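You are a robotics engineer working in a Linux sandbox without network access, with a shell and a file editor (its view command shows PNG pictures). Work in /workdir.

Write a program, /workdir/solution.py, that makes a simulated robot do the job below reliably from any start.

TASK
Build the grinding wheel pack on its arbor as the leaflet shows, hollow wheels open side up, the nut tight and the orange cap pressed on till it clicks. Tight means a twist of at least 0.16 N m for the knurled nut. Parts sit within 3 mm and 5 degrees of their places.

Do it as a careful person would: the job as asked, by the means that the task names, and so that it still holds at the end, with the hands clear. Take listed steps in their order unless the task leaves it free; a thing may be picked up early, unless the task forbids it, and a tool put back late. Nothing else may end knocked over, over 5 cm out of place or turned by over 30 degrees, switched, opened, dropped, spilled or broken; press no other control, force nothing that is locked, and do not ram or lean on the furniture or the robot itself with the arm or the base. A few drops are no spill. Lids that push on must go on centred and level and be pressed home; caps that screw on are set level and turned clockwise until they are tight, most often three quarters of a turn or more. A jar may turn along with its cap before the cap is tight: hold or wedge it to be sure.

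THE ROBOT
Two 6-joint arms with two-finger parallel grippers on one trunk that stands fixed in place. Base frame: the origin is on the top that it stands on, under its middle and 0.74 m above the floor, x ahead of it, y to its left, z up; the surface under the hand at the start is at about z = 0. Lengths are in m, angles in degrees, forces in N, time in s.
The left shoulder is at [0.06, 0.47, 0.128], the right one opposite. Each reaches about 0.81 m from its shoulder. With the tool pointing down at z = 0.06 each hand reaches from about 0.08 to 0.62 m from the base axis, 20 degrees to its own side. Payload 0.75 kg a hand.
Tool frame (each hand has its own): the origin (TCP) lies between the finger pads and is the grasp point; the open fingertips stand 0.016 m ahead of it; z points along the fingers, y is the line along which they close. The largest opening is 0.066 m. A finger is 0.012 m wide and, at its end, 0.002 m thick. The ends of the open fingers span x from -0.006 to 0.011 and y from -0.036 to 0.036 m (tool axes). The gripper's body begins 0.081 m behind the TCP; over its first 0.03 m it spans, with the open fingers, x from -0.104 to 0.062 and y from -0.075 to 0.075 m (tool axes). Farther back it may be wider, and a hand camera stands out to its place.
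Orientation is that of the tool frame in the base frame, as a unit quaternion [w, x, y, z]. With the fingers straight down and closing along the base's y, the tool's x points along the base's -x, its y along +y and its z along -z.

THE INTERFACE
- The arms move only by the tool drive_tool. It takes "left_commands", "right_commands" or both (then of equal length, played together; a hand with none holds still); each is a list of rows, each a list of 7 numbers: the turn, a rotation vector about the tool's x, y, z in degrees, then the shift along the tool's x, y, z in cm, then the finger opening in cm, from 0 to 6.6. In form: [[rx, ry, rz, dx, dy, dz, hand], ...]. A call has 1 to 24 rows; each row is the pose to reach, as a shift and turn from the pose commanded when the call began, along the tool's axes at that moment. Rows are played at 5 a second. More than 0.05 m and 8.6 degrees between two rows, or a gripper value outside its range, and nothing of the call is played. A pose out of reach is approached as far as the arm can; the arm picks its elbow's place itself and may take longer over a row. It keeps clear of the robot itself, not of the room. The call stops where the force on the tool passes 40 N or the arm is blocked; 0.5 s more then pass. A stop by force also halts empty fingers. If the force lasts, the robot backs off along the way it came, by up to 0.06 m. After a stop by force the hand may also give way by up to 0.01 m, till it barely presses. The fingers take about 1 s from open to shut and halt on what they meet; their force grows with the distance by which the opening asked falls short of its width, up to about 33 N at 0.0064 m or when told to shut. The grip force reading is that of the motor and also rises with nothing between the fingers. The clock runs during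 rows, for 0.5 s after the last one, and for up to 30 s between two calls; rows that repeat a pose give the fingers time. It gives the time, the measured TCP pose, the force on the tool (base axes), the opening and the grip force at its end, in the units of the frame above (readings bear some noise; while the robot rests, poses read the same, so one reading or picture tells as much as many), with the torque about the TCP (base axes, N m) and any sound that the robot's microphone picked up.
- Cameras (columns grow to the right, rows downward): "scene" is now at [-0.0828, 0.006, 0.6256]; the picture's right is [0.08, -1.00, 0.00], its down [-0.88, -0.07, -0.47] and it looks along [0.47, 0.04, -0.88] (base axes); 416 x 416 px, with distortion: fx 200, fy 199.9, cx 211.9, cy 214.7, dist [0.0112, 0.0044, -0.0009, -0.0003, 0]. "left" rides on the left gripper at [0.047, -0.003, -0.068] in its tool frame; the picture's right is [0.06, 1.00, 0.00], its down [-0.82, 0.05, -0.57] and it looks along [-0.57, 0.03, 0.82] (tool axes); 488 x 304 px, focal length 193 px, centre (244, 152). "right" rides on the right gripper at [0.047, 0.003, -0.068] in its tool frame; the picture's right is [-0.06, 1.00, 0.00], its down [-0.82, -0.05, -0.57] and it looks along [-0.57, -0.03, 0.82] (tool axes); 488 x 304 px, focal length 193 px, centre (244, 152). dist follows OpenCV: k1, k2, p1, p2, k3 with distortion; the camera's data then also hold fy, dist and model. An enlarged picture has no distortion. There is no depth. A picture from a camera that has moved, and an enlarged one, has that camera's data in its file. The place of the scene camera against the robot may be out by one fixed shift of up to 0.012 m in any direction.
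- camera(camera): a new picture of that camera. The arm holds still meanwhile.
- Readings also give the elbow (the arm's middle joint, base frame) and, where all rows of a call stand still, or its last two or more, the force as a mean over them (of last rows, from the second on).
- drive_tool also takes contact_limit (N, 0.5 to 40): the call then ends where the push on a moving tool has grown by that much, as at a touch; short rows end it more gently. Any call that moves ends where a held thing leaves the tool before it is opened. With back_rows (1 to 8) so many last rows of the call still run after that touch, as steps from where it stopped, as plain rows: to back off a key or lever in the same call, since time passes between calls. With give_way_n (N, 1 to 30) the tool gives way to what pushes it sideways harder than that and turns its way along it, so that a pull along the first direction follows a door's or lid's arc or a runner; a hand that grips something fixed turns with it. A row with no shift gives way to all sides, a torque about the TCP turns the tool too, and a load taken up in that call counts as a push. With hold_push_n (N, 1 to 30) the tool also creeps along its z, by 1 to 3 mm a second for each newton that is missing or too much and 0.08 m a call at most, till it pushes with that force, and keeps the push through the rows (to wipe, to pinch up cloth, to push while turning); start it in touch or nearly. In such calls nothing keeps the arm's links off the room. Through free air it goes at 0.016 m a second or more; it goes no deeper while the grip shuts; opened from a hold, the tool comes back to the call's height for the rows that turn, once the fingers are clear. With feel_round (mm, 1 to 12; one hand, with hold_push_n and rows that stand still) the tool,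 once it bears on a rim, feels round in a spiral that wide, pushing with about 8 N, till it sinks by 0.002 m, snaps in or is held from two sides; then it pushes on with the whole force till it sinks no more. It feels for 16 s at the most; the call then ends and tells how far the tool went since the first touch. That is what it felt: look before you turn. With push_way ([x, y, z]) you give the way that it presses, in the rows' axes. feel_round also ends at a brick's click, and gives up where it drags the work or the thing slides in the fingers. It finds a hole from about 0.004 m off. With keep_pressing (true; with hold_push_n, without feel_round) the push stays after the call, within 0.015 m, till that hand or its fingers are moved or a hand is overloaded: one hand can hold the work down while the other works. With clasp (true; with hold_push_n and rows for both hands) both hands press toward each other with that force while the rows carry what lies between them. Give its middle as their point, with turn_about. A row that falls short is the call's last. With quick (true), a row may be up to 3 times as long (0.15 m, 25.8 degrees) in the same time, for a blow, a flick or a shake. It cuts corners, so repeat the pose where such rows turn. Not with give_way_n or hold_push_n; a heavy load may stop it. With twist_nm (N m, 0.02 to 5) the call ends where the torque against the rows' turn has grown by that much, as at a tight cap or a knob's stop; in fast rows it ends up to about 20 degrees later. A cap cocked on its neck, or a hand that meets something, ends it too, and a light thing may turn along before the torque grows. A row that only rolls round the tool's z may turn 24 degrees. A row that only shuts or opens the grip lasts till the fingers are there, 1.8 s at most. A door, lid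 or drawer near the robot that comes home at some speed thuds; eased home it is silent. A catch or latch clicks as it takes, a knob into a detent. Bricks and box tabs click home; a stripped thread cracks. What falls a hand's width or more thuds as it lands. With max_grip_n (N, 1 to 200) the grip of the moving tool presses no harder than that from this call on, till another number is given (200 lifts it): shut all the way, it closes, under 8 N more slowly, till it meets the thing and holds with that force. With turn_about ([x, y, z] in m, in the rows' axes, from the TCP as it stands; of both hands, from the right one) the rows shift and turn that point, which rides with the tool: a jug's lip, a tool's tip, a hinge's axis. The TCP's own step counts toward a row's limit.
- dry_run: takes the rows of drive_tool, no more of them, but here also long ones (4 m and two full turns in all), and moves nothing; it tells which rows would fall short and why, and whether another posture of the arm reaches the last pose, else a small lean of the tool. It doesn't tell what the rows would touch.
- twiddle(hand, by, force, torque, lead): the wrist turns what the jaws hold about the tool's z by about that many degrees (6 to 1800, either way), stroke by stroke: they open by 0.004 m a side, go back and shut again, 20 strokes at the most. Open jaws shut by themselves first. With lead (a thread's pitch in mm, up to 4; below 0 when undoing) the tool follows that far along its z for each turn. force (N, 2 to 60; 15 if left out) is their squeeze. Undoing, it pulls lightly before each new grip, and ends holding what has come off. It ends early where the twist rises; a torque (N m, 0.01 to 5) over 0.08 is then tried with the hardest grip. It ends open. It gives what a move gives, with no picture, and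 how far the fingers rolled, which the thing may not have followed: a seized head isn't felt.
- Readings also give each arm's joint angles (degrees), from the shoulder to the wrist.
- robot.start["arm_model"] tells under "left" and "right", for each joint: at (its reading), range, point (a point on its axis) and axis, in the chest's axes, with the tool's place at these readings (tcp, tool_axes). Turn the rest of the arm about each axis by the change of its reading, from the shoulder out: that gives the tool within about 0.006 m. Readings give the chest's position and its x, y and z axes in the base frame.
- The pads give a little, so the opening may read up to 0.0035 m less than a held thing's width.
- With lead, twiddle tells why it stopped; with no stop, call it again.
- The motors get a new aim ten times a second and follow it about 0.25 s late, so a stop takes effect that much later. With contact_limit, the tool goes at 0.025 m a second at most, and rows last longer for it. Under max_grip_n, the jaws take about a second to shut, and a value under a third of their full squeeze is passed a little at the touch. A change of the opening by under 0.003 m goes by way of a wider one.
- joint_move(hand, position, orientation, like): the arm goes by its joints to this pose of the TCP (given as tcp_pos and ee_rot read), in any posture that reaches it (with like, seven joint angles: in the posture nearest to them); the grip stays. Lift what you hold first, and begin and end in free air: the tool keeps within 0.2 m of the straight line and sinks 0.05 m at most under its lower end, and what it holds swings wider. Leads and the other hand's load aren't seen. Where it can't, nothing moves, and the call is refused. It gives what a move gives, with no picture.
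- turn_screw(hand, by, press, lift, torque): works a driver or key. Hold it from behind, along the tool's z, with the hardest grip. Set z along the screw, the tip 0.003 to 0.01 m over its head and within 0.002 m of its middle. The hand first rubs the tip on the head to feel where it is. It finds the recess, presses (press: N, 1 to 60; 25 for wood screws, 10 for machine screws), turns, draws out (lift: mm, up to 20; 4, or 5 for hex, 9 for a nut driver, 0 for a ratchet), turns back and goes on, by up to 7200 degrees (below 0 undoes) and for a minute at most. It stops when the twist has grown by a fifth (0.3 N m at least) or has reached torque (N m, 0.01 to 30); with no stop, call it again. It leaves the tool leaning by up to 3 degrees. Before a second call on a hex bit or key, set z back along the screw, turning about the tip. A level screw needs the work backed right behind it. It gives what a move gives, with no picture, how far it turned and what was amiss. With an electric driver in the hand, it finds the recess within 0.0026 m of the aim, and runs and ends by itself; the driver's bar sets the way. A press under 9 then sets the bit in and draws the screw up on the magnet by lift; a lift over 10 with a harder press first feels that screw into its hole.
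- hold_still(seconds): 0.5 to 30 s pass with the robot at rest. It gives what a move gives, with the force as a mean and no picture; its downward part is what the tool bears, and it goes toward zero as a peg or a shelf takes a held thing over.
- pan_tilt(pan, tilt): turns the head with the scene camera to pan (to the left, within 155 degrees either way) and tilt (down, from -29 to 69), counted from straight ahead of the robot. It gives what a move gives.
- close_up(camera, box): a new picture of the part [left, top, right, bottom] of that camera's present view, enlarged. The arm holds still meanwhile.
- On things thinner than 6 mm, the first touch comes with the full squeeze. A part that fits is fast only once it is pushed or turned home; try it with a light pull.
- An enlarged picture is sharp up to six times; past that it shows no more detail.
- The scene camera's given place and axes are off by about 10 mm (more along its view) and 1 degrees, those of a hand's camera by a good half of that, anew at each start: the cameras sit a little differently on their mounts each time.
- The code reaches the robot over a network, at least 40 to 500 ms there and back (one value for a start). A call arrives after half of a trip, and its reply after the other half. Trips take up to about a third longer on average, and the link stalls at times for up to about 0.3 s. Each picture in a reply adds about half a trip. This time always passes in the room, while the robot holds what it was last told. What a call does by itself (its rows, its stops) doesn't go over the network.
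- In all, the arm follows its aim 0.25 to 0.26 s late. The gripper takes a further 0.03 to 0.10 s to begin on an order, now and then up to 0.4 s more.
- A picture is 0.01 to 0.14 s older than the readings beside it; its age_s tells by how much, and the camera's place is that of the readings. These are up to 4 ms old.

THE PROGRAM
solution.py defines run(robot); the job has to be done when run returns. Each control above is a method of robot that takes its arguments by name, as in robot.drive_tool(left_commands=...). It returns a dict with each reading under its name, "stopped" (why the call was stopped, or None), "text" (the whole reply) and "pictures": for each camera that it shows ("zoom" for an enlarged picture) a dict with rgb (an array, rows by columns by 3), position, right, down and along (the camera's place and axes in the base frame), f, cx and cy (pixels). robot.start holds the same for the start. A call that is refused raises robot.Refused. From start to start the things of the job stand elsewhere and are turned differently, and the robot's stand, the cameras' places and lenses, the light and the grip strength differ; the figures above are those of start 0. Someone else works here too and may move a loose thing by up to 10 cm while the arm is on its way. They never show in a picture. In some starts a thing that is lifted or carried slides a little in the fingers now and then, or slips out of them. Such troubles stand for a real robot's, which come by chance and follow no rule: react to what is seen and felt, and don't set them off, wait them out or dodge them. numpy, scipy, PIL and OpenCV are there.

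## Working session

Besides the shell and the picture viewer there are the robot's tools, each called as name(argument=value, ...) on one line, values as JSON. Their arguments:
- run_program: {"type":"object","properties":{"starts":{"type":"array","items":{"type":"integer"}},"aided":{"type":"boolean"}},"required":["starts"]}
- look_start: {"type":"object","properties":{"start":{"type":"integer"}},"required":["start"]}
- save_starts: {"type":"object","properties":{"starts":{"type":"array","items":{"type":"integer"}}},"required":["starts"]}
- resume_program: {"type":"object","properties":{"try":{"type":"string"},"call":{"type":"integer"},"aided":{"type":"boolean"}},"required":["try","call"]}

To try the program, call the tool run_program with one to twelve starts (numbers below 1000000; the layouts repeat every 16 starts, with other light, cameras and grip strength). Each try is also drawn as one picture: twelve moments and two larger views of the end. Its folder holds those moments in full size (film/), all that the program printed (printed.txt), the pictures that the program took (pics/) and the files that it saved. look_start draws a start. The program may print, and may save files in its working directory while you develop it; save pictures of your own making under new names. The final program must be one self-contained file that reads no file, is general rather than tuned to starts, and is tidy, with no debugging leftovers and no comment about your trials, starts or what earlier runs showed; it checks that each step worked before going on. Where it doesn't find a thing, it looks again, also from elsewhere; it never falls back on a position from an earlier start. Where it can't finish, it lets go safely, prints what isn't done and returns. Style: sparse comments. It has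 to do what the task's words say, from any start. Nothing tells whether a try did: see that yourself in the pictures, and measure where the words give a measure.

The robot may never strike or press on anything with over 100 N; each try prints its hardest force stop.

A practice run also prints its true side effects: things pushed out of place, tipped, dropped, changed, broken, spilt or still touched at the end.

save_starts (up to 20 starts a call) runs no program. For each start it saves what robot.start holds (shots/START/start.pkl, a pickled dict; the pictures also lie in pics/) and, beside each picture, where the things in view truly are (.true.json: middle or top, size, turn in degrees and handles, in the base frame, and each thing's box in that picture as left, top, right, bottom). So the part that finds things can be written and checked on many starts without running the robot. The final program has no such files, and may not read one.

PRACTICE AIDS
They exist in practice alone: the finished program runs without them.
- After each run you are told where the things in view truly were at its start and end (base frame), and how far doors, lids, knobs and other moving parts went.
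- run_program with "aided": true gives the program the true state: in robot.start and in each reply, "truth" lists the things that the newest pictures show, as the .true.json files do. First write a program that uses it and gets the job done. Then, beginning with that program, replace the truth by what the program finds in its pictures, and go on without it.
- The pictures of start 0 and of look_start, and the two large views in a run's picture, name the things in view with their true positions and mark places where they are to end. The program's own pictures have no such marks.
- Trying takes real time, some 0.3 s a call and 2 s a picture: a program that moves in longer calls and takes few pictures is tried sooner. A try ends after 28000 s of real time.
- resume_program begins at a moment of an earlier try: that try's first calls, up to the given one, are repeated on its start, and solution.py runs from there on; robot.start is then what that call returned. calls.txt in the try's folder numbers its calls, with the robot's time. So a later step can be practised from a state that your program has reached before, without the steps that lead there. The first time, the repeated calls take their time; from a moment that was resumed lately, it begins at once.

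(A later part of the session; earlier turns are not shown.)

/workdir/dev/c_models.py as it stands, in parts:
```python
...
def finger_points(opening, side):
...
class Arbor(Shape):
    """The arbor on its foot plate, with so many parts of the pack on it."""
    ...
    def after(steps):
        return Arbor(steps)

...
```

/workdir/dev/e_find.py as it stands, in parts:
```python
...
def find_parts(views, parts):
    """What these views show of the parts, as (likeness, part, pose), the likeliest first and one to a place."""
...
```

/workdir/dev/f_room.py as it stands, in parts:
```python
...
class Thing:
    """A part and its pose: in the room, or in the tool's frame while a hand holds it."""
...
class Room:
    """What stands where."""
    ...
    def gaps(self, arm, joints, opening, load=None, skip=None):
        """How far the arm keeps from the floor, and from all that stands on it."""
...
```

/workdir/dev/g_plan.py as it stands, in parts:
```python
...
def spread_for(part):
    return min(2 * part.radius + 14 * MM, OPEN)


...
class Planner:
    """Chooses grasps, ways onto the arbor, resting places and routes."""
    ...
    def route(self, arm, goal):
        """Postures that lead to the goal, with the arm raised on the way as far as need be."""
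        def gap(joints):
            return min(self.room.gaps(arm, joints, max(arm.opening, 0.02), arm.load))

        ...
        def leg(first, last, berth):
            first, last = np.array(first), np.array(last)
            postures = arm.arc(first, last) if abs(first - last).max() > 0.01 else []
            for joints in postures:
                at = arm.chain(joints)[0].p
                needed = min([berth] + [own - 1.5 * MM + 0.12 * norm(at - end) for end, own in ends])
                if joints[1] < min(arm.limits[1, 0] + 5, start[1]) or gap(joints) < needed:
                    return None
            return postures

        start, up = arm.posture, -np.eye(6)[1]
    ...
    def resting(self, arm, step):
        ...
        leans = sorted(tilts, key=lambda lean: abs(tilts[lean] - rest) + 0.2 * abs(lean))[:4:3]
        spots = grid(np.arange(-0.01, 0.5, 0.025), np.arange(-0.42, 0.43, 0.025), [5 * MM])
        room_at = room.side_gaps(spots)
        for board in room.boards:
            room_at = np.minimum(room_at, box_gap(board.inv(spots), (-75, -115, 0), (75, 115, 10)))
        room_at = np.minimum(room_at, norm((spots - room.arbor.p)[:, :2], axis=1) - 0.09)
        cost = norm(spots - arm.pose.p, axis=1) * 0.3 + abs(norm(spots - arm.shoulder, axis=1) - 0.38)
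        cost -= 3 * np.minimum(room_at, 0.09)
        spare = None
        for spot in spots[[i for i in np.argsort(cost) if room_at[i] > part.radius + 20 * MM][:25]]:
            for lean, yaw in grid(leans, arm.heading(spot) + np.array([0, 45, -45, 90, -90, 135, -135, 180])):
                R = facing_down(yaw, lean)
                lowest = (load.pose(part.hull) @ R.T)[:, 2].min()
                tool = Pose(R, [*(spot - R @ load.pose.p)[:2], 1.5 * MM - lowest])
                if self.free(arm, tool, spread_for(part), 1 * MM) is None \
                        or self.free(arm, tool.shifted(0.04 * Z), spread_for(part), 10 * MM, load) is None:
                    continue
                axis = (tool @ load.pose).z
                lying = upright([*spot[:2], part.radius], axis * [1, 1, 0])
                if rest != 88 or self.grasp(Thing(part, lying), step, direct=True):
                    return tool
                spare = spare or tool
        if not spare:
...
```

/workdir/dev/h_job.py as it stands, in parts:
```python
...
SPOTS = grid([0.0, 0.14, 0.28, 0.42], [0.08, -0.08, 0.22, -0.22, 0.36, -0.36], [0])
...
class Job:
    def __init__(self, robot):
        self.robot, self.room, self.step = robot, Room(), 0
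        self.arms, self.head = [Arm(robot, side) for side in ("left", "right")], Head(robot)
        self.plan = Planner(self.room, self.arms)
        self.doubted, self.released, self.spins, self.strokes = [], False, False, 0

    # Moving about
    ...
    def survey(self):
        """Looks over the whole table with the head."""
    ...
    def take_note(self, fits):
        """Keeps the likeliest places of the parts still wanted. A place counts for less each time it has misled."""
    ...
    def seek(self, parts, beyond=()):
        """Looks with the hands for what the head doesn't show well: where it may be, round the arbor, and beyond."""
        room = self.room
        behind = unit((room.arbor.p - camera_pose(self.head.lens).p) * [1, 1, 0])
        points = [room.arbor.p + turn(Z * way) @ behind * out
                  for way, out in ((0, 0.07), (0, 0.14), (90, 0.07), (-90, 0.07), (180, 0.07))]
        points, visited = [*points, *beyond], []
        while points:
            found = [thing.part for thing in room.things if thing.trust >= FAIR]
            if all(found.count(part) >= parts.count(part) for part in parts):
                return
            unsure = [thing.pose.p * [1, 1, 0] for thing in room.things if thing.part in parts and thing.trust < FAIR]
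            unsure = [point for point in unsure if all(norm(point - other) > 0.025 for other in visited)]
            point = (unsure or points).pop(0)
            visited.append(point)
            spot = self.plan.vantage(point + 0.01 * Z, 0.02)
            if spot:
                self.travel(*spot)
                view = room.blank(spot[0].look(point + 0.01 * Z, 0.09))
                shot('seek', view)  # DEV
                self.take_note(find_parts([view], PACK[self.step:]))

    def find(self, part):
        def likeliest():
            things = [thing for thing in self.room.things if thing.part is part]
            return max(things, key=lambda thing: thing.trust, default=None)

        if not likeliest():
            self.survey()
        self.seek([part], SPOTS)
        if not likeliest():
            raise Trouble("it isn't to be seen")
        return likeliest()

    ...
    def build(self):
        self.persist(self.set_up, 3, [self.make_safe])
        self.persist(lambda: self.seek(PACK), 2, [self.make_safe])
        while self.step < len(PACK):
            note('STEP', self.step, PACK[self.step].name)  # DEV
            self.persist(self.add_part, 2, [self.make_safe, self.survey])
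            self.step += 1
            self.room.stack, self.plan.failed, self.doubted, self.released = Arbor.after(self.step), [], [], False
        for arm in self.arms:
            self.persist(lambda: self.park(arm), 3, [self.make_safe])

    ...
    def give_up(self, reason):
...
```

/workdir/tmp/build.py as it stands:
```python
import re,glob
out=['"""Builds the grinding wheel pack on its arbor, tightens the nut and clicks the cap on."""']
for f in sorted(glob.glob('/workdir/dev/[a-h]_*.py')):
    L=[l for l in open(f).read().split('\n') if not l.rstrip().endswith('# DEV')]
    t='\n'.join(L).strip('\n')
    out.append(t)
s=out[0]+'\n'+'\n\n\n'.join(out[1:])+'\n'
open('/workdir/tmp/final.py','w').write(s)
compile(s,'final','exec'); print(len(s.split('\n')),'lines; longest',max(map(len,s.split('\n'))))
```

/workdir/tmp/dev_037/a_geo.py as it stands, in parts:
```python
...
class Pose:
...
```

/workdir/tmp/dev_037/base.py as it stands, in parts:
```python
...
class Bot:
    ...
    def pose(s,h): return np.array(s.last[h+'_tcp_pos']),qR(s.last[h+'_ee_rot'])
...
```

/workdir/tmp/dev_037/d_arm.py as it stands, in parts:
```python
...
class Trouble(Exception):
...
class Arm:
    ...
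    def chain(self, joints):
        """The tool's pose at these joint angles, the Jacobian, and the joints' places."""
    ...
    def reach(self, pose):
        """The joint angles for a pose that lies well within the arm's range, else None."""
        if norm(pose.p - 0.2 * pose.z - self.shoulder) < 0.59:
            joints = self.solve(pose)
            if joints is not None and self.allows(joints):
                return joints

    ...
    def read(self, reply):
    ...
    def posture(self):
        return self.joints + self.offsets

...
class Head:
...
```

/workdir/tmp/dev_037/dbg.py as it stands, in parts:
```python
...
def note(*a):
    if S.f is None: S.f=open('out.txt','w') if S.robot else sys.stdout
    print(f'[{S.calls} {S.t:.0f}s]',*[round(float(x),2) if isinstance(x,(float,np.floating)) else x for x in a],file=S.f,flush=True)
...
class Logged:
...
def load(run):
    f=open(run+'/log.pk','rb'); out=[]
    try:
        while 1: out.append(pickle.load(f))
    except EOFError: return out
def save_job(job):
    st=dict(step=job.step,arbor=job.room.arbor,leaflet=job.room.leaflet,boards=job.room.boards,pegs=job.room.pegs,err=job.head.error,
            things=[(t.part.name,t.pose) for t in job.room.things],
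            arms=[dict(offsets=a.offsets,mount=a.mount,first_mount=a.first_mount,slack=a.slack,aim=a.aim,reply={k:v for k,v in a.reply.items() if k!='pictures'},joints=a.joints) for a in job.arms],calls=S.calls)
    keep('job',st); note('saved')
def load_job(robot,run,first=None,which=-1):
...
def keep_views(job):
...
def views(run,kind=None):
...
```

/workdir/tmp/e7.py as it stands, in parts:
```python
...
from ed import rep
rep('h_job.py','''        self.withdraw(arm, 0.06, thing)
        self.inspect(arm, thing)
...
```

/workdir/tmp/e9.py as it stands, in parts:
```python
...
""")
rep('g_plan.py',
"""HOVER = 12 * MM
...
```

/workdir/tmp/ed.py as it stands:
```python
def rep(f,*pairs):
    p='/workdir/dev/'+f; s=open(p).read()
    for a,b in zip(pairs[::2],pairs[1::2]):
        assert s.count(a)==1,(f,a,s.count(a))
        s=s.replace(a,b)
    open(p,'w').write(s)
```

```bash
cd /workdir; cp -r dev tmp/dev_043; cat > tmp/e10.py <<'E'
import sys; sys.path.insert(0,'tmp')
from ed import rep
rep('g_plan.py',
"""            postures = arm.arc(first, last) if abs(first - last).max() > 0.01 else []
            for joints in postures:
                at = arm.chain(joints)[0].p
                needed = min([berth] + [own - 1.5 * MM + 0.12 * norm(at - end) for end, own in ends])
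                if joints[1] < min(arm.limits[1, 0] + 5, start[1]) or gap(joints) < needed:
                    return None
            return postures
""","""            if last[1] < min(arm.limits[1, 0] + 5, start[1]):
                return None
            postures = arm.arc(first, last) if abs(first - last).max() > 0.01 else []
            length, gone, spare = 0.045 * len(postures), 0, 0
            while gone < length:
                gone = min(gone + max(spare, 10 * MM), length)
                joints = first + (last - first) * gone / length
                at = arm.chain(joints)[0].p
                spare = gap(joints) - min([berth] + [own - 1.5 * MM + 0.12 * norm(at - end) for end, own in ends])
                if spare < 0:
                    return None
            return postures
""")
rep('h_job.py',
"""        self.robot, self.room, self.step = robot, Room(), 0
        self.arms, self.head = [Arm(robot, side) for side in ("left", "right")], Head(robot)
        self.plan = Planner(self.room, self.arms)
        self.doubted, self.released, self.spins, self.strokes = [], False, False, 0
""","""        self.robot, self.room = robot, Room()
        self.arms, self.head = [Arm(robot, side) for side in ("left", "right")], Head(robot)
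        self.plan = Planner(self.room, self.arms)
        self.begin(0)

    def begin(self, step):
        self.step, self.room.stack, self.plan.failed = step, Arbor.after(step), []
        self.doubted, self.searches, self.released, self.spins, self.strokes = [], 0, False, False, 0
""",
"""            self.step += 1
            self.room.stack, self.plan.failed, self.doubted, self.released = Arbor.after(self.step), [], [], False
""","""            self.begin(self.step + 1)
""",
"""        \"\"\"Looks with the hands for what the head doesn't show well: where it may be, round the arbor, and beyond.\"\"\"
""","""        \"\"\"Looks with the hands for what the head doesn't show well: where it may be, round the arbor, and beyond.
        Tells whether all the parts have shown clearly.\"\"\"
""",
"""            if all(found.count(part) >= parts.count(part) for part in parts):
                return
""","""            if all(found.count(part) >= parts.count(part) for part in parts):
                return True
""",
"""                self.take_note(find_parts([view], PACK[self.step:]))

""","""                self.take_note(find_parts([view], PACK[self.step:]))
        return False

""",
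"""        if not likeliest():
            self.survey()
        self.seek([part], SPOTS)
""","""        if self.searches > 6:
            raise LookupError(f"the {part.name} can't be found")
        if not likeliest():
            self.survey()
        self.searches += not self.seek([part], SPOTS)
""")
E
python3 tmp/e10.py
cat > tmp/t22.py <<'E'
# replays the swings of earlier runs through the old and the new route check
import sys,types,time,importlib.util; sys.path[:0]=['/workdir/dev']
from h_job import *
import dbg
spec=importlib.util.spec_from_file_location('old','/workdir/tmp/dev_043/g_plan.py'); old=importlib.util.module_from_spec(spec); spec.loader.exec_module(old)
np.set_printoptions(precision=0,suppress=True,linewidth=200)
def worst(room,arm,path):
    path=[arm.posture]+path; g=[]
    for a,b in zip(path,path[1:]):
        g+=[min(room.gaps(arm,a+(b-a)*s,max(arm.opening,0.02),arm.load)) for s in np.linspace(0.125,1,8)]
    return min(g)/MM
for run in sys.argv[1:]:
    L=dbg.load(run); robot=types.SimpleNamespace(start=L[0][2]); job=dbg.load_job(robot,run); room=job.room; room.things=[]
    V=[d for d in dbg.views(run,('inspect','check_load','on_arbor'))]; plans=old.Planner(room,job.arms),job.plan; T=[0,0]; n=0; out=[]
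    for d,e in zip(V,V[1:]):
        if (d['kind'],e['kind']) not in (('check_load','check_load'),('on_arbor','inspect')): continue
        side=lambda x:L[x['call']][1]['camera']
        def state(x,arm):
            i=max(i for i in range(x['call']) if 'left_tcp_pos' in L[i][2] and 'left_joint angles' in L[i][2]); arm.read(L[i][2]); return arm.posture.copy()
        arm=job.arms[side(e)=='right']; goal=state(e,arm); state(d,arm); room.stack=Arbor.after(e['step'])
        if side(d)!=side(e): arm.joints=arm.reach(arm.home)-arm.offsets
        arm.load=Thing(PACK[e['step']],arm.chain(goal)[0].inv@e['pose']) if e['kind']=='check_load' else None
        res=[]
        for j,p in enumerate(plans):
            t=time.time()
            try: path=p.route(arm,goal); T[j]+=time.time()-t; res.append((len(path),round(worst(room,arm,path))))
            except Trouble: res.append(None)
        n+=1
        if res[0]!=res[1] or not res[1] or res[1][1]<7: out.append((e['step'],e['kind'][0],*res))
        arm.load=None
    print(run[5:],n,'routes',np.round(T,1).tolist(),out)
E
timeout 550 python3 tmp/t22.py runs/039_start* runs/040_start232 runs/031_start5* runs/030_start4[346] 2>&1 | tail -20
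```

```text
039_start207 21 routes [1.2, 2.3] [(0, 'c', (12, 15), (14, 15)), (2, 'c', (19, 10), (20, 10))]
039_start216 28 routes [1.4, 3.1] [(10, 'c', (1, 3), (1, 3)), (10, 'c', (1, 3), (1, 3))]
039_start223 21 routes [1.2, 1.9] []
039_start224 21 routes [1.4, 2.6] [(1, 'c', (15, 18), (17, 18)), (4, 'c', (37, 6), (37, 6))]
040_start232 21 routes [1.4, 2.8] []
031_start50 21 routes [1.0, 1.9] [(5, 'c', (20, 18), (23, 18))]
031_start51 22 routes [1.1, 2.2] []
030_start43 21 routes [1.3, 2.4] []
030_start44 21 routes [1.1, 2.0] []
030_start46 21 routes [1.0, 2.3] [(2, 'i', (14, 20), (16, 31))]
```

```bash
cd /workdir; cat > tmp/quit.py <<'E'
import sys; sys.path.insert(0,'/workdir/dev')
import h_job
from h_job import Job
from dbg import Logged
def run(robot):
    thread_on=getattr(Job,'thread0',None) or Job.thread_on; Job.thread0=thread_on
    def failing(job,*a):
        if job.step==1: raise LookupError('forced failure')
        return thread_on(job,*a)
    Job.thread_on=failing
    try: h_job.run(Logged(robot))
    finally: Job.thread_on=thread_on
E
cp tmp/quit.py solution.py; python3 tmp/build.py; wc -l tmp/final.py; awk 'length>120' tmp/final.py; python3 -m pyflakes tmp/final.py 2>&1 | head
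```

```text
1787 lines; longest 120
1786 tmp/final.py
python3.13: No module named pyflakes
```

run_program(starts=[258])

```text
start 258: the program ran to its end; ended at 145 s after 85 calls; force stops 0; side effects: none; picture: runs/044_start258/film.png
truly, at the start (base frame, m): back flange middle [0.071, -0.119, 0.023], turned -105.0 degrees; flat grinding wheel middle [0.104, 0.141, 0.023], turned -111.0 degrees; short spacer middle [0.237, 0.261, 0.023], turned -111.0 degrees; pointed grinding wheel middle [0.208, 0.187, 0.023], turned -111.0 degrees; long spacer middle [0.176, 0.312, 0.023], turned -57.0 degrees; dish grinding wheel middle [-0.006, 0.257, 0.007], turned 54.0 degrees; short spacer middle [0.128, -0.217, 0.023], turned -105.0 degrees; cup grinding wheel middle [0.26, -0.236, 0.01], turned -51.0 degrees; clamp collar middle [0.133, 0.216, 0.023], turned -111.0 degrees; knurled nut middle [0.174, -0.158, 0.02], turned 111.0 degrees; thread cap middle [0.062, -0.28, 0.018], turned 15.0 degrees; wheel pack leaflet middle [0.442, 0.013, 0.133], turned -85.0 degrees; peg board middle [0.171, 0.201, 0.012], turned -111.0 degrees
truly, at the end (base frame, m): back flange middle [0.117, -0.01, 0.049], turned -126.0 degrees; flat grinding wheel middle [0.117, -0.011, 0.134], turned -115.0 degrees; short spacer middle [0.237, 0.261, 0.023], turned -111.0 degrees; pointed grinding wheel middle [0.208, 0.187, 0.023], turned -111.0 degrees; long spacer middle [0.176, 0.312, 0.023], turned -57.0 degrees; dish grinding wheel middle [-0.006, 0.257, 0.007], turned 54.0 degrees; short spacer middle [0.128, -0.217, 0.023], turned -105.0 degrees; cup grinding wheel middle [0.26, -0.236, 0.01], turned -51.0 degrees; clamp collar middle [0.133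, 0.216, 0.023], turned -111.0 degrees; knurled nut middle [0.174, -0.158, 0.02], turned 111.0 degrees; thread cap middle [0.062, -0.28, 0.018], turned 15.0 degrees; shipping label middle [0.275, 0.755, 0.075], turned -90.0 degrees; label feeder middle [0.301, 0.755, 0.038], turned -90.0 degrees; peg board middle [0.171, 0.201, 0.012], turned -111.0 degrees; peg board middle [0.09, -0.207, 0.012], turned -105.0 degrees; work shorts middle [-0.011, -0.752, 0.032], its own corners (two of the hem, then the upper outer ends) [[-0.055, -0.744, 0.001], [-0.045, -0.857, 0.001], [0.064, -0.866, 0.006], [0.085, -0.745, 0.002]], the middle of its top edge [0.022, -0.827, 0.001], 19% lying open
Not done: flat wheel, short spacer, pointed wheel, long spacer, dish wheel, short spacer, cup wheel, clamp collar, knurled nut, orange cap (forced failure).
```

```bash
cd /workdir; tail -16 runs/044_start258/out.txt | cut -c1-200; tail -14 runs/044_start258/calls.txt | cut -c1-160
```

```text
[66 114s]     rival 0 [-2.4 -0.1  4.4]
[66 114s]     rested [106.6 139.5  22.8] 0.0 0.64
[66 114s]   grasp left lean 0.0 0.0 [ 82.    8.1 120.1   0.   51.9   1.1]
[68 116s]   track 0.62 0.7 [ 0.2  0.1 -0.7] 0.14
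[70 118s]   track 0.6 0.69 [-0.4  0.5  0.1] 0.1
[71 119s]    settle [-0.4 -0.2 -0.5] [ 0.1 -0.1 -0. ] [ 0.1 -0.6  2.8]
[71 119s]   at grip [-0.4 -0.2 -0.5] [ 0.1 -0.6  2.8]
[72 121s]   shut 52.7 [3.1 0.5 8. ]
[75 123s]   in hand 0.65 [2.  0.  8.1] 0.29 free 0.65 [2.  0.  8.1] 0.39 was [3.1 0.  8. ] 52.7
[77 127s]   in hand 0.56 [2.  0.  8.2] 0.18 free 0.56 [2.  0.  8.2] 0.21 was [2.  0.  8.1] 52.7
[77 127s]   arbor offset [-0.2  0.6 -0.2] 0.67
[78 129s]    settle [-1.1 -1.6 -3.1] [-0.   0.4 -0.1] [0.4 0.1 0.7]
[79 130s]    settle [-1.1 -0.1 -0.9] [ 0.6  0.  -0.1] [ 0.2 -0.3 -3.5]
[79 130s]   over tip [-1.1 -0.1  6.1] [ 0.2 -0.3 -3.5]
[80 131s] TROUBLE there is no place to set it down
[81 135s]    stopped stopped in row 8 (left hand): the force on the tool changed by as much as was asked; the c
72 121.0 s drive_tool
73 121.9 s drive_tool
74 123.0 s drive_tool
75 123.2 s close_up
76 127.3 s drive_tool
77 127.5 s close_up
78 128.6 s drive_tool
79 129.5 s drive_tool
80 130.6 s drive_tool
81 135.4 s drive_tool
82 137.1 s drive_tool
83 138.2 s drive_tool
84 139.8 s drive_tool
85 144.5 s drive_tool
```

```bash
cd /workdir; cat > tmp/e11.py <<'E'
import sys; sys.path.insert(0,'tmp')
from ed import rep
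rep('g_plan.py',
"""        spare = None
        for spot in""","""        skin = np.vstack([load.pose(part.hull), *(finger_points(spread_for(part), side) for side in (1, -1))])
        spare = None
        for spot in""",
"""                lowest = (load.pose(part.hull) @ R.T)[:, 2].min()
                tool = Pose(R, [*(spot - R @ load.pose.p)[:2], 1.5 * MM - lowest])
""","""                tool = Pose(R, [*(spot - R @ load.pose.p)[:2], 1.5 * MM - (skin @ R.T)[:, 2].min()])
""")
E
python3 tmp/e11.py
cat > tmp/setdown.py <<'E'
import sys; sys.path.insert(0,'/workdir/dev')
from h_job import *
from dbg import Logged, save_job, keep_views
import traceback
def run(robot):
    job=Job(Logged(robot)); keep_views(job); done=set(); thread_on=job.thread_on
    def failing(*a):
        if job.step not in done: done.add(job.step); raise Trouble('FORCED')
        return thread_on(*a)
    job.thread_on=failing
    try:
        job.build(); print('done')
    except Exception as e:
        note(traceback.format_exc()); print('FAILED',job.step,repr(e)); job.give_up(e)
    save_job(job)
E
cp tmp/setdown.py solution.py
```

```text
(no output)
```

run_program(starts=[258,261,264])

```text
start 258: the program ran to its end; ended at 1298 s after 918 calls; force stops 0; side effects: none; picture: runs/045_start258/film.png
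truly, at the start (base frame, m): back flange middle [0.071, -0.119, 0.023], turned -105.0 degrees; flat grinding wheel middle [0.104, 0.141, 0.023], turned -111.0 degrees; short spacer middle [0.237, 0.261, 0.023], turned -111.0 degrees; pointed grinding wheel middle [0.208, 0.187, 0.023], turned -111.0 degrees; long spacer middle [0.176, 0.312, 0.023], turned -57.0 degrees; dish grinding wheel middle [-0.006, 0.257, 0.007], turned 54.0 degrees; short spacer middle [0.128, -0.217, 0.023], turned -105.0 degrees; cup grinding wheel middle [0.26, -0.236, 0.01], turned -51.0 degrees; clamp collar middle [0.133, 0.216, 0.023], turned -111.0 degrees; knurled nut middle [0.174, -0.158, 0.02], turned 111.0 degrees; thread cap middle [0.062, -0.28, 0.018], turned 15.0 degrees; wheel pack leaflet middle [0.442, 0.013, 0.133], turned -85.0 degrees; peg board middle [0.171, 0.201, 0.012], turned -111.0 degrees
truly, at the end (base frame, m): flat grinding wheel middle [0.117, -0.01, 0.058], turned -144.0 degrees; short spacer middle [0.117, -0.01, 0.068], turned -156.0 degrees; pointed grinding wheel middle [0.117, -0.01, 0.078], turned -131.0 degrees; long spacer middle [0.117, -0.01, 0.093], turned 72.0 degrees; dish grinding wheel middle [0.117, -0.01, 0.109], turned 63.0 degrees; cup grinding wheel middle [0.117, -0.01, 0.13], turned -24.0 degrees; clamp collar middle [0.117, -0.01, 0.133], turned -100.0 degrees; knurled nut middle [0.117, -0.01, 0.148], turned -159.0 degrees; thread cap middle [0.117, -0.01, 0.169], turned -60.0 degrees; shipping label middle [0.275, 0.755, 0.075], turned -90.0 degrees; label feeder middle [0.301, 0.755, 0.038], turned -90.0 degrees; peg board middle [0.17, 0.202, 0.012], turned -111.0 degrees; peg board middle [0.09, -0.207, 0.012], turned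 -105.0 degrees; work shorts middle [-0.011, -0.752, 0.032], its own corners (two of the hem, then the upper outer ends) [[-0.055, -0.744, 0.001], [-0.045, -0.857, 0.001], [0.064, -0.866, 0.006], [0.085, -0.745, 0.002]], the middle of its top edge [0.022, -0.827, 0.001], 19% lying open
done

start 261: the program ran to its end; ended at 1439 s after 876 calls; force stops 0; side effects: none; picture: runs/045_start261/film.png
truly, at the start (base frame, m): back flange middle [0.286, -0.139, 0.023], turned -91.0 degrees; flat grinding wheel middle [0.233, 0.091, 0.023], turned -87.0 degrees; short spacer middle [0.305, 0.255, 0.023], turned -87.0 degrees; pointed grinding wheel middle [0.309, 0.175, 0.023], turned -87.0 degrees; long spacer middle [0.388, 0.273, 0.01], turned -12.0 degrees; dish grinding wheel middle [0.143, 0.279, 0.007], turned 86.0 degrees; short spacer middle [0.364, -0.221, 0.023], turned -91.0 degrees; cup grinding wheel middle [0.188, -0.359, 0.01], turned -168.0 degrees; clamp collar middle [0.229, 0.171, 0.023], turned -87.0 degrees; knurled nut middle [0.289, -0.052, 0.02], turned -39.0 degrees; thread cap middle [0.396, -0.039, 0.008], turned 177.0 degrees; peg board middle [0.269, 0.173, 0.012], turned -87.0 degrees; peg board middle [0.324, -0.22, 0.012], turned -91.0 degrees; work shorts middle [0.139, -0.752, 0.032], its own corners (two of the hem, then the upper outer ends) [[0.095, -0.744, 0.001], [0.105, -0.857, 0.001], [0.214, -0.866, 0.006], [0.235, -0.745, 0.002]], the middle of its top edge [0.172, -0.827, 0.001], 19% lying open
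truly, at the end (base frame, m): back flange middle [0.267, -0.01, 0.049], turned -73.0 degrees; flat grinding wheel middle [0.267, -0.01, 0.058], turned 2.0 degrees; short spacer middle [0.267, -0.01, 0.115], turned -137.0 degrees; pointed grinding wheel middle [0.267, -0.01, 0.078], turned -48.0 degrees; long spacer middle [0.267, -0.01, 0.093], turned -18.0 degrees; dish grinding wheel middle [0.267, -0.01, 0.109], turned -154.0 degrees; short spacer middle [0.267, -0.01, 0.068], turned -40.0 degrees; cup grinding wheel middle [0.267, -0.01, 0.13], turned 68.0 degrees; clamp collar middle [0.267, -0.01, 0.133], turned 49.0 degrees; knurled nut middle [0.267, -0.01, 0.148], turned -80.0 degrees; thread cap middle [0.267, -0.01, 0.169], turned -168.0 degrees; peg board middle [0.324, -0.22, 0.012], turned -91.0 degrees; peg board middle [0.269, 0.173, 0.012], turned -87.0 degrees; work shorts middle [0.139, -0.752, 0.032], its own corners (two of the hem, then the upper outer ends) [[0.095, -0.744, 0.001], [0.105, -0.857, 0.001], [0.214, -0.866, 0.006], [0.235, -0.745, 0.002]], the middle of its top edge [0.172, -0.827, 0.001], 19% lying open; label feeder middle [0.451, 0.755, 0.038], turned -90.0 degrees
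done

start 264: the program ran to its end; ended at 1187 s after 926 calls; force stops 0; side effects: none; picture: runs/045_start264/film.png
truly, at the start (base frame, m): back flange middle [0.039, -0.181, 0.023], turned -74.0 degrees; flat grinding wheel middle [0.078, 0.134, 0.023], turned -99.0 degrees; short spacer middle [0.182, 0.279, 0.023], turned -99.0 degrees; pointed grinding wheel middle [0.17, 0.2, 0.023], turned -99.0 degrees; long spacer middle [0.253, -0.133, 0.01], turned -80.0 degrees; dish grinding wheel middle [0.114, 0.325, 0.018], turned -116.0 degrees; short spacer middle [0.139, -0.235, 0.023], turned -74.0 degrees; cup grinding wheel middle [0.221, 0.024, 0.01], turned 45.0 degrees; clamp collar middle [0.091, 0.213, 0.023], turned -99.0 degrees; knurled nut middle [0.0, 0.152, 0.01], turned 83.0 degrees; thread cap middle [0.092, -0.088, 0.008], turned -6.0 degrees; wheel pack leaflet middle [0.438, 0.053, 0.133], turned -88.0 degrees; shipping label middle [0.275, 0.755, 0.075], turned -90.0 degrees; peg board middle [0.1, -0.246, 0.012], turned -74.0 degrees; label feeder middle [0.301, 0.755, 0.038], turned -90.0 degrees; peg board middle [0.13, 0.207, 0.012], turned -99.0 degrees
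truly, at the end (base frame, m): flat grinding wheel middle [0.117, -0.01, 0.058], turned -49.0 degrees; pointed grinding wheel middle [0.117, -0.01, 0.078], turned -138.0 degrees; dish grinding wheel middle [0.117, -0.01, 0.109], turned -140.0 degrees; cup grinding wheel middle [0.117, -0.01, 0.13], turned 117.0 degrees; clamp collar middle [0.117, -0.01, 0.133], turned -79.0 degrees; knurled nut middle [0.117, -0.01, 0.148], turned 78.0 degrees; thread cap middle [0.117, -0.01, 0.169], turned 17.0 degrees; shipping label middle [0.275, 0.755, 0.075], turned -90.0 degrees; peg board middle [0.1, -0.247, 0.012], turned -74.0 degrees; label feeder middle [0.301, 0.755, 0.038], turned -90.0 degrees; peg board middle [0.13, 0.207, 0.012], turned -99.0 degrees
done
```

```bash
cd /workdir; python3 tmp/build.py; cp tmp/final.py solution.py; cp tmp/final.py tmp/final_v3.py
for r in runs/045_*; do echo "== $r"; grep -e TROUBLE -e heard -e helped -e stopped $r/out.txt | grep -v FORCED | cut -c1-110 | head -14; grep -c "set down" $r/out.txt; done; grep -n "DEV\|note(\|shot(\|open(\|import" solution.py | head -20
```

```text
1787 lines; longest 120
== runs/045_start258
[286 422s]    heard thud
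[286 422s]    stopped stopped in row 1 (left hand): the held thing left the tool; the commanded pose is now th
[286 422s] TROUBLE the arm was stopped on its way
[348 510s]    stopped stopped in row 9 (left hand): the held thing left the tool; the commanded pose is now th
[348 510s] TROUBLE the arm was stopped on its way
[913 1290s]    heard snap
11
== runs/045_start261
[295 491s]    stopped stopped in row 6 (left hand): the held thing left the tool; the commanded pose is now th
[306 516s]   helped on [-0.5  1.7 -2.7] [1.4 1.7 2.1]
[871 1430s]    heard snap
11
== runs/045_start264
[491 622s]    stopped stopped in row 1 (left hand): the held thing left the tool; the commanded pose is now th
[491 622s] TROUBLE the arm was stopped on its way
[921 1180s]    heard snap
12
2:from functools import lru_cache
4:import cv2
5:import numpy as np
6:from scipy.optimize import least_squares
7:from scipy.spatial.transform import Rotation
1305:        self.take_note(find_parts(views, PACK[self.step:]))
1307:    def take_note(self, fits):
1339:                self.take_note(find_parts([view], PACK[self.step:]))
```

run_program(starts=[300,301,302,303,304,305,306,307])

```text
start 300: the program ran to its end; ended at 651 s after 398 calls; force stops 0; side effects: none; picture: runs/046_start300/film.png
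truly, at the start (base frame, m): back flange middle [0.161, -0.179, 0.023], turned -76.0 degrees; flat grinding wheel middle [0.273, 0.1, 0.023], turned -100.0 degrees; short spacer middle [0.38, 0.244, 0.023], turned -100.0 degrees; pointed grinding wheel middle [0.366, 0.165, 0.023], turned -100.0 degrees; long spacer middle [0.196, -0.034, 0.01], turned -126.0 degrees; dish grinding wheel middle [0.28, 0.333, 0.007], turned -20.0 degrees; short spacer middle [0.257, -0.237, 0.023], turned -76.0 degrees; cup grinding wheel middle [0.295, -0.335, 0.02], turned -12.0 degrees; clamp collar middle [0.287, 0.179, 0.023], turned -100.0 degrees; knurled nut middle [0.375, -0.089, 0.01], turned 76.0 degrees; thread cap middle [0.37, -0.148, 0.008], turned -10.0 degrees; peg board middle [0.327, 0.172, 0.012], turned -100.0 degrees; peg board middle [0.219, -0.247, 0.012], turned -76.0 degrees; wheel pack leaflet middle [0.577, -0.051, 0.133], turned -101.0 degrees
truly, at the end (base frame, m): flat grinding wheel middle [0.267, -0.01, 0.058], turned -101.0 degrees; short spacer middle [0.267, -0.01, 0.068], turned 155.0 degrees; pointed grinding wheel middle [0.267, -0.01, 0.078], turned 173.0 degrees; dish grinding wheel middle [0.267, -0.01, 0.109], turned -34.0 degrees; short spacer middle [0.267, -0.01, 0.115], turned 23.0 degrees; cup grinding wheel middle [0.267, -0.01, 0.13], turned 74.0 degrees; clamp collar middle [0.267, -0.01, 0.133], turned 131.0 degrees; knurled nut middle [0.267, -0.01, 0.148], turned 95.0 degrees; thread cap middle [0.267, -0.01, 0.169], turned 2.0 degrees; peg board middle [0.218, -0.248, 0.012], turned -76.0 degrees; shipping label middle [0.425, 0.755, 0.075], turned -90.0 degrees; peg board middle [0.326, 0.172, 0.012], turned -100.0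 degrees; work shorts middle [0.139, -0.752, 0.032], its own corners (two of the hem, then the upper outer ends) [[0.095, -0.744, 0.001], [0.105, -0.857, 0.001], [0.214, -0.866, 0.006], [0.235, -0.745, 0.002]], the middle of its top edge [0.172, -0.827, 0.001], 19% lying open; label feeder middle [0.451, 0.755, 0.038], turned -90.0 degrees
The pack is built, the nut is tight and the cap has clicked.

start 301: the program ran to its end; ended at 650 s after 420 calls; force stops 0; side effects: none; picture: runs/046_start301/film.png
truly, at the start (base frame, m): back flange middle [0.204, -0.168, 0.023], turned -76.0 degrees; flat grinding wheel middle [0.226, 0.089, 0.023], turned -67.0 degrees; short spacer middle [0.238, 0.268, 0.023], turned -67.0 degrees; pointed grinding wheel middle [0.269, 0.194, 0.023], turned -67.0 degrees; long spacer middle [0.322, -0.109, 0.015], turned -128.0 degrees; dish grinding wheel middle [0.149, 0.277, 0.015], turned 90.0 degrees; short spacer middle [0.301, -0.227, 0.023], turned -76.0 degrees; cup grinding wheel middle [0.173, -0.313, 0.01], turned 136.0 degrees; clamp collar middle [0.195, 0.163, 0.023], turned -67.0 degrees; knurled nut middle [0.297, -0.047, 0.02], turned 107.0 degrees; thread cap middle [0.4, -0.225, 0.008], turned -39.0 degrees; peg board middle [0.262, -0.236, 0.012], turned -76.0 degrees; shipping label middle [0.425, 0.755, 0.075], turned -90.0 degrees; wheel pack leaflet middle [0.591, -0.09, 0.133], turned -100.0 degrees; label feeder middle [0.451, 0.755, 0.038], turned -90.0 degrees; peg board middle [0.232, 0.179, 0.012], turned -67.0 degrees
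truly, at the end (base frame, m): flat grinding wheel middle [0.267, -0.01, 0.058], turned -113.0 degrees; pointed grinding wheel middle [0.267, -0.01, 0.078], turned -98.0 degrees; dish grinding wheel middle [0.267, -0.01, 0.109], turned -168.0 degrees; cup grinding wheel middle [0.267, -0.01, 0.13], turned -12.0 degrees; clamp collar middle [0.267, -0.01, 0.133], turned -7.0 degrees; knurled nut middle [0.267, -0.01, 0.148], turned 6.0 degrees; thread cap middle [0.267, -0.01, 0.169], turned -137.0 degrees; peg board middle [0.262, -0.236, 0.012], turned -76.0 degrees; peg board middle [0.232, 0.179, 0.012], turned -67.0 degrees; shipping label middle [0.425, 0.755, 0.075], turned -90.0 degrees; work shorts middle [0.14, -0.752, 0.032], its own corners (two of the hem, then the upper outer ends) [[0.095, -0.744, 0.001], [0.106, -0.857, 0.001], [0.215, -0.866, 0.006], [0.235, -0.745, 0.002]], the middle of its top edge [0.172, -0.827, 0.001], 19% lying open; label feeder middle [0.451, 0.755, 0.038], turned -90.0 degrees
The pack is built, the nut is tight and the cap has clicked.

start 302: the program ran to its end; ended at 634 s after 412 calls; force stops 0; side effects: none; picture: runs/046_start302/film.png
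truly, at the start (base frame, m): back flange middle [0.151, -0.134, 0.023], turned -107.0 degrees; flat grinding wheel middle [0.083, 0.098, 0.023], turned -94.0 degrees; short spacer middle [0.174, 0.252, 0.023], turned -94.0 degrees; pointed grinding wheel middle [0.168, 0.172, 0.023], turned -94.0 degrees; long spacer middle [0.062, 0.338, 0.01], turned 30.0 degrees; dish grinding wheel middle [0.174, 0.031, 0.014], turned 116.0 degrees; short spacer middle [0.204, -0.234, 0.023], turned -107.0 degrees; cup grinding wheel middle [0.236, -0.055, 0.01], turned -7.0 degrees; clamp collar middle [0.088, 0.178, 0.023], turned -94.0 degrees; knurled nut middle [0.106, -0.333, 0.016], turned 88.0 degrees; thread cap middle [0.025, -0.184, 0.008], turned -104.0 degrees; peg board middle [0.128, 0.175, 0.012], turned -94.0 degrees; wheel pack leaflet middle [0.444, -0.047, 0.133], turned -89.0 degrees; peg board middle [0.166, -0.223, 0.012], turned -107.0 degrees
truly, at the end (base frame, m): flat grinding wheel middle [0.117, -0.01, 0.058], turned -3.0 degrees; pointed grinding wheel middle [0.117, -0.01, 0.078], turned -108.0 degrees; dish grinding wheel middle [0.117, -0.01, 0.109], turned 34.0 degrees; cup grinding wheel middle [0.117, -0.01, 0.13], turned 8.0 degrees; clamp collar middle [0.117, -0.01, 0.133], turned -76.0 degrees; knurled nut middle [0.117, -0.01, 0.148], turned -48.0 degrees; thread cap middle [0.117, -0.01, 0.169], turned -120.0 degrees; shipping label middle [0.275, 0.755, 0.075], turned -90.0 degrees; peg board middle [0.166, -0.223, 0.012], turned -107.0 degrees; label feeder middle [0.301, 0.755, 0.038], turned -90.0 degrees; peg board middle [0.128, 0.175, 0.012], turned -94.0 degrees; work shorts middle [-0.011, -0.752, 0.032], its own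 corners (two of the hem, then the upper outer ends) [[-0.055, -0.744, 0.001], [-0.045, -0.857, 0.001], [0.064, -0.866, 0.006], [0.085, -0.745, 0.002]], the middle of its top edge [0.022, -0.827, 0.001], 19% lying open
The pack is built, the nut is tight and the cap has clicked.

start 303: the program ran to its end; ended at 777 s after 456 calls; force stops 0; side effects: none; picture: runs/046_start303/film.png
truly, at the start (base frame, m): back flange middle [0.171, -0.114, 0.023], turned -104.0 degrees; flat grinding wheel middle [0.175, 0.126, 0.023], turned -76.0 degrees; short spacer middle [0.213, 0.301, 0.023], turned -76.0 degrees; pointed grinding wheel middle [0.233, 0.223, 0.023], turned -76.0 degrees; long spacer middle [0.375, -0.098, 0.01], turned 90.0 degrees; dish grinding wheel middle [0.086, 0.25, 0.012], turned 105.0 degrees; short spacer middle [0.229, -0.212, 0.023], turned -104.0 degrees; cup grinding wheel middle [0.052, -0.315, 0.01], turned -101.0 degrees; clamp collar middle [0.155, 0.204, 0.023], turned -76.0 degrees; knurled nut middle [0.258, -0.269, 0.017], turned 68.0 degrees; thread cap middle [0.349, -0.037, 0.008], turned 121.0 degrees; wheel pack leaflet middle [0.515, 0.111, 0.133], turned -89.0 degrees; peg board middle [0.194, 0.214, 0.012], turned -76.0 degrees; peg board middle [0.19, -0.202, 0.012], turned -104.0 degrees
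truly, at the end (base frame, m): flat grinding wheel middle [0.267, -0.01, 0.058], turned -39.0 degrees; pointed grinding wheel middle [0.267, -0.01, 0.078], turned -91.0 degrees; long spacer middle [0.267, -0.01, 0.093], turned 106.0 degrees; dish grinding wheel middle [0.267, -0.01, 0.109], turned -151.0 degrees; cup grinding wheel middle [0.267, -0.01, 0.13], turned 86.0 degrees; clamp collar middle [0.267, -0.01, 0.133], turned -46.0 degrees; knurled nut middle [0.267, -0.01, 0.148], turned 148.0 degrees; thread cap middle [0.267, -0.01, 0.169], turned 94.0 degrees; peg board middle [0.194, 0.214, 0.012], turned -76.0 degrees; peg board middle [0.19, -0.202, 0.012], turned -104.0 degrees; shipping label middle [0.425, 0.755, 0.075], turned -90.0 degrees; work shorts middle [0.139, -0.752, 0.032], its own corners (two of the hem, then the upper outer ends) [[0.095, -0.744, 0.001], [0.105, -0.857, 0.001], [0.214, -0.866, 0.006], [0.235, -0.745, 0.002]], the middle of its top edge [0.172, -0.827, 0.001], 19% lying open; label feeder middle [0.451, 0.755, 0.038], turned -90.0 degrees; wheel pack leaflet middle [0.515, 0.111, 0.133], turned -89.0 degrees
The pack is built, the nut is tight and the cap has clicked.

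start 304: the program ran to its end; ended at 769 s after 435 calls; force stops 0; side effects: none; picture: runs/046_start304/film.png
truly, at the start (base frame, m): back flange middle [0.315, -0.136, 0.023], turned -93.0 degrees; flat grinding wheel middle [0.182, 0.151, 0.023], turned -109.0 degrees; short spacer middle [0.31, 0.276, 0.023], turned -109.0 degrees; pointed grinding wheel middle [0.284, 0.2, 0.023], turned -109.0 degrees; long spacer middle [0.337, -0.01, 0.01], turned -91.0 degrees; dish grinding wheel middle [0.207, 0.38, 0.007], turned 31.0 degrees; short spacer middle [0.39, -0.221, 0.023], turned -93.0 degrees; cup grinding wheel middle [0.138, -0.193, 0.01], turned 29.0 degrees; clamp collar middle [0.208, 0.226, 0.023], turned -109.0 degrees; knurled nut middle [0.178, -0.316, 0.01], turned 24.0 degrees; thread cap middle [0.274, -0.097, 0.013], turned -17.0 degrees; peg board middle [0.246, 0.213, 0.012], turned -109.0 degrees; peg board middle [0.351, -0.218, 0.012], turned -93.0 degrees; wheel pack leaflet middle [0.575, -0.007, 0.133], turned -97.0 degrees
truly, at the end (base frame, m): back flange middle [0.267, -0.01, 0.049], turned -29.0 degrees; flat grinding wheel middle [0.267, -0.01, 0.058], turned -104.0 degrees; short spacer middle [0.267, -0.01, 0.068], turned 161.0 degrees; pointed grinding wheel middle [0.267, -0.01, 0.078], turned -130.0 degrees; long spacer middle [0.267, -0.01, 0.093], turned -123.0 degrees; dish grinding wheel middle [0.267, -0.01, 0.109], turned -145.0 degrees; short spacer middle [0.267, -0.01, 0.115], turned -9.0 degrees; cup grinding wheel middle [0.267, -0.01, 0.13], turned 24.0 degrees; clamp collar middle [0.267, -0.01, 0.133], turned -80.0 degrees; knurled nut middle [0.267, -0.01, 0.148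], turned -157.0 degrees; thread cap middle [0.267, -0.01, 0.169], turned 10.0 degrees; peg board middle [0.246, 0.214, 0.012], turned -109.0 degrees; peg board middle [0.35, -0.219, 0.012], turned -93.0 degrees; shipping label middle [0.425, 0.755, 0.075], turned -90.0 degrees; work shorts middle [0.139, -0.752, 0.032], its own corners (two of the hem, then the upper outer ends) [[0.095, -0.744, 0.001], [0.105, -0.857, 0.001], [0.214, -0.866, 0.006], [0.235, -0.745, 0.002]], the middle of its top edge [0.172, -0.827, 0.001], 19% lying open; label feeder middle [0.451, 0.755, 0.038], turned -90.0 degrees
The pack is built, the nut is tight and the cap has clicked.

start 305: the program ran to its end; ended at 677 s after 397 calls; force stops 0; side effects: none; picture: runs/046_start305/film.png
truly, at the start (base frame, m): back flange middle [0.17, -0.161, 0.023], turned -93.0 degrees; flat grinding wheel middle [0.166, 0.153, 0.023], turned -98.0 degrees; short spacer middle [0.266, 0.301, 0.023], turned -98.0 degrees; pointed grinding wheel middle [0.256, 0.221, 0.023], turned -98.0 degrees; long spacer middle [0.103, 0.0, 0.01], turned -140.0 degrees; dish grinding wheel middle [0.203, 0.364, 0.012], turned 51.0 degrees; short spacer middle [0.245, -0.246, 0.023], turned -93.0 degrees; cup grinding wheel middle [0.293, -0.068, 0.01], turned -162.0 degrees; clamp collar middle [0.177, 0.232, 0.023], turned -98.0 degrees; knurled nut middle [0.05, -0.142, 0.01], turned 34.0 degrees; thread cap middle [0.237, -0.294, 0.018], turned -137.0 degrees; peg board middle [0.205, -0.243, 0.012], turned -93.0 degrees; wheel pack leaflet middle [0.472, 0.046, 0.133], turned -96.0 degrees; shipping label middle [0.325, 0.755, 0.075], turned -90.0 degrees; label feeder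 middle [0.351, 0.755, 0.038], turned -90.0 degrees; peg board middle [0.216, 0.227, 0.012], turned -98.0 degrees
truly, at the end (base frame, m): flat grinding wheel middle [0.167, -0.01, 0.058], turned -95.0 degrees; short spacer middle [0.167, -0.01, 0.115], turned 149.0 degrees; pointed grinding wheel middle [0.167, -0.01, 0.078], turned -76.0 degrees; dish grinding wheel middle [0.167, -0.01, 0.109], turned -112.0 degrees; cup grinding wheel middle [0.167, -0.01, 0.13], turned -160.0 degrees; clamp collar middle [0.167, -0.01, 0.133], turned -103.0 degrees; knurled nut middle [0.167, -0.01, 0.148], turned -37.0 degrees; thread cap middle [0.167, -0.01, 0.169], turned -108.0 degrees; peg board middle [0.205, -0.243, 0.012], turned -93.0 degrees; peg board middle [0.216, 0.227, 0.012], turned -98.0 degrees; shipping label middle [0.325, 0.755, 0.075], turned -90.0 degrees; label feeder middle [0.351, 0.755, 0.038], turned -90.0 degrees
The pack is built, the nut is tight and the cap has clicked.

start 306: the program ran to its end; ended at 741 s after 425 calls; force stops 0; side effects: none; picture: runs/046_start306/film.png
truly, at the start (base frame, m): back flange middle [0.071, -0.119, 0.023], turned -105.0 degrees; flat grinding wheel middle [0.104, 0.141, 0.023], turned -111.0 degrees; short spacer middle [0.237, 0.261, 0.023], turned -111.0 degrees; pointed grinding wheel middle [0.208, 0.187, 0.023], turned -111.0 degrees; long spacer middle [0.176, 0.312, 0.023], turned -57.0 degrees; dish grinding wheel middle [-0.006, 0.257, 0.007], turned 54.0 degrees; short spacer middle [0.128, -0.217, 0.023], turned -105.0 degrees; cup grinding wheel middle [0.26, -0.236, 0.01], turned -51.0 degrees; clamp collar middle [0.133, 0.216, 0.023], turned -111.0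 degrees; knurled nut middle [0.174, -0.158, 0.02], turned 111.0 degrees; thread cap middle [0.062, -0.28, 0.018], turned 15.0 degrees; peg board middle [0.171, 0.201, 0.012], turned -111.0 degrees; wheel pack leaflet middle [0.442, 0.013, 0.133], turned -85.0 degrees
truly, at the end (base frame, m): flat grinding wheel middle [0.117, -0.01, 0.058], turned -88.0 degrees; short spacer middle [0.117, -0.01, 0.068], turned 143.0 degrees; pointed grinding wheel middle [0.117, -0.01, 0.078], turned -86.0 degrees; dish grinding wheel middle [0.117, -0.01, 0.109], turned 77.0 degrees; cup grinding wheel middle [0.117, -0.01, 0.13], turned 45.0 degrees; clamp collar middle [0.117, -0.01, 0.133], turned 85.0 degrees; knurled nut middle [0.117, -0.01, 0.148], turned 103.0 degrees; thread cap middle [0.117, -0.01, 0.169], turned -26.0 degrees; shipping label middle [0.275, 0.755, 0.075], turned -90.0 degrees; label feeder middle [0.301, 0.755, 0.038], turned -90.0 degrees; peg board middle [0.17, 0.201, 0.012], turned -111.0 degrees; peg board middle [0.09, -0.207, 0.012], turned -105.0 degrees; work shorts middle [-0.011, -0.752, 0.032], its own corners (two of the hem, then the upper outer ends) [[-0.055, -0.744, 0.001], [-0.045, -0.857, 0.001], [0.064, -0.866, 0.006], [0.085, -0.745, 0.002]], the middle of its top edge [0.022, -0.827, 0.001], 19% lying open
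The pack is built, the nut is tight and the cap has clicked.

start 307: the program ran to its end; ended at 587 s after 398 calls; force stops 0; side effects: none; picture: runs/046_start307/film.png
truly, at the start (base frame, m): back flange middle [0.102, -0.147, 0.023], turned -90.0 degrees; flat grinding wheel middle [0.087, 0.105, 0.023], turned -90.0 degrees; short spacer middle [0.167, 0.265, 0.023], turned -90.0 degrees; pointed grinding wheel middle [0.167, 0.185, 0.023], turned -90.0 degrees; long spacer middle [0.234, 0.262, 0.01], turned -75.0 degrees; dish grinding wheel middle [-0.012, 0.198, 0.007], turned 107.0 degrees; short spacer middle [0.181, -0.228, 0.023], turned -90.0 degrees; cup grinding wheel middle [-0.003, -0.205, 0.01], turned -8.0 degrees; clamp collar middle [0.087, 0.185, 0.023], turned -90.0 degrees; knurled nut middle [0.258, -0.129, 0.01], turned -8.0 degrees; thread cap middle [0.161, -0.336, 0.018], turned -21.0 degrees; wheel pack leaflet middle [0.425, -0.127, 0.133], turned -95.0 degrees; peg board middle [0.141, -0.228, 0.012], turned -90.0 degrees; peg board middle [0.127, 0.185, 0.012], turned -90.0 degrees
truly, at the end (base frame, m): flat grinding wheel middle [0.117, -0.01, 0.058], turned -162.0 degrees; short spacer middle [0.117, -0.01, 0.068], turned -34.0 degrees; pointed grinding wheel middle [0.117, -0.01, 0.078], turned -137.0 degrees; long spacer middle [0.117, -0.01, 0.093], turned -98.0 degrees; dish grinding wheel middle [0.117, -0.01, 0.109], turned 136.0 degrees; cup grinding wheel middle [0.117, -0.01, 0.13], turned -46.0 degrees; clamp collar middle [0.117, -0.01, 0.133], turned -62.0 degrees; knurled nut middle [0.117, -0.01, 0.148], turned 4.0 degrees; thread cap middle [0.117, -0.01, 0.169],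 turned 14.0 degrees; peg board middle [0.141, -0.228, 0.012], turned -90.0 degrees; peg board middle [0.127, 0.185, 0.012], turned -90.0 degrees; wheel pack leaflet middle [0.425, -0.127, 0.133], turned -95.0 degrees
The pack is built, the nut is tight and the cap has clicked.
```

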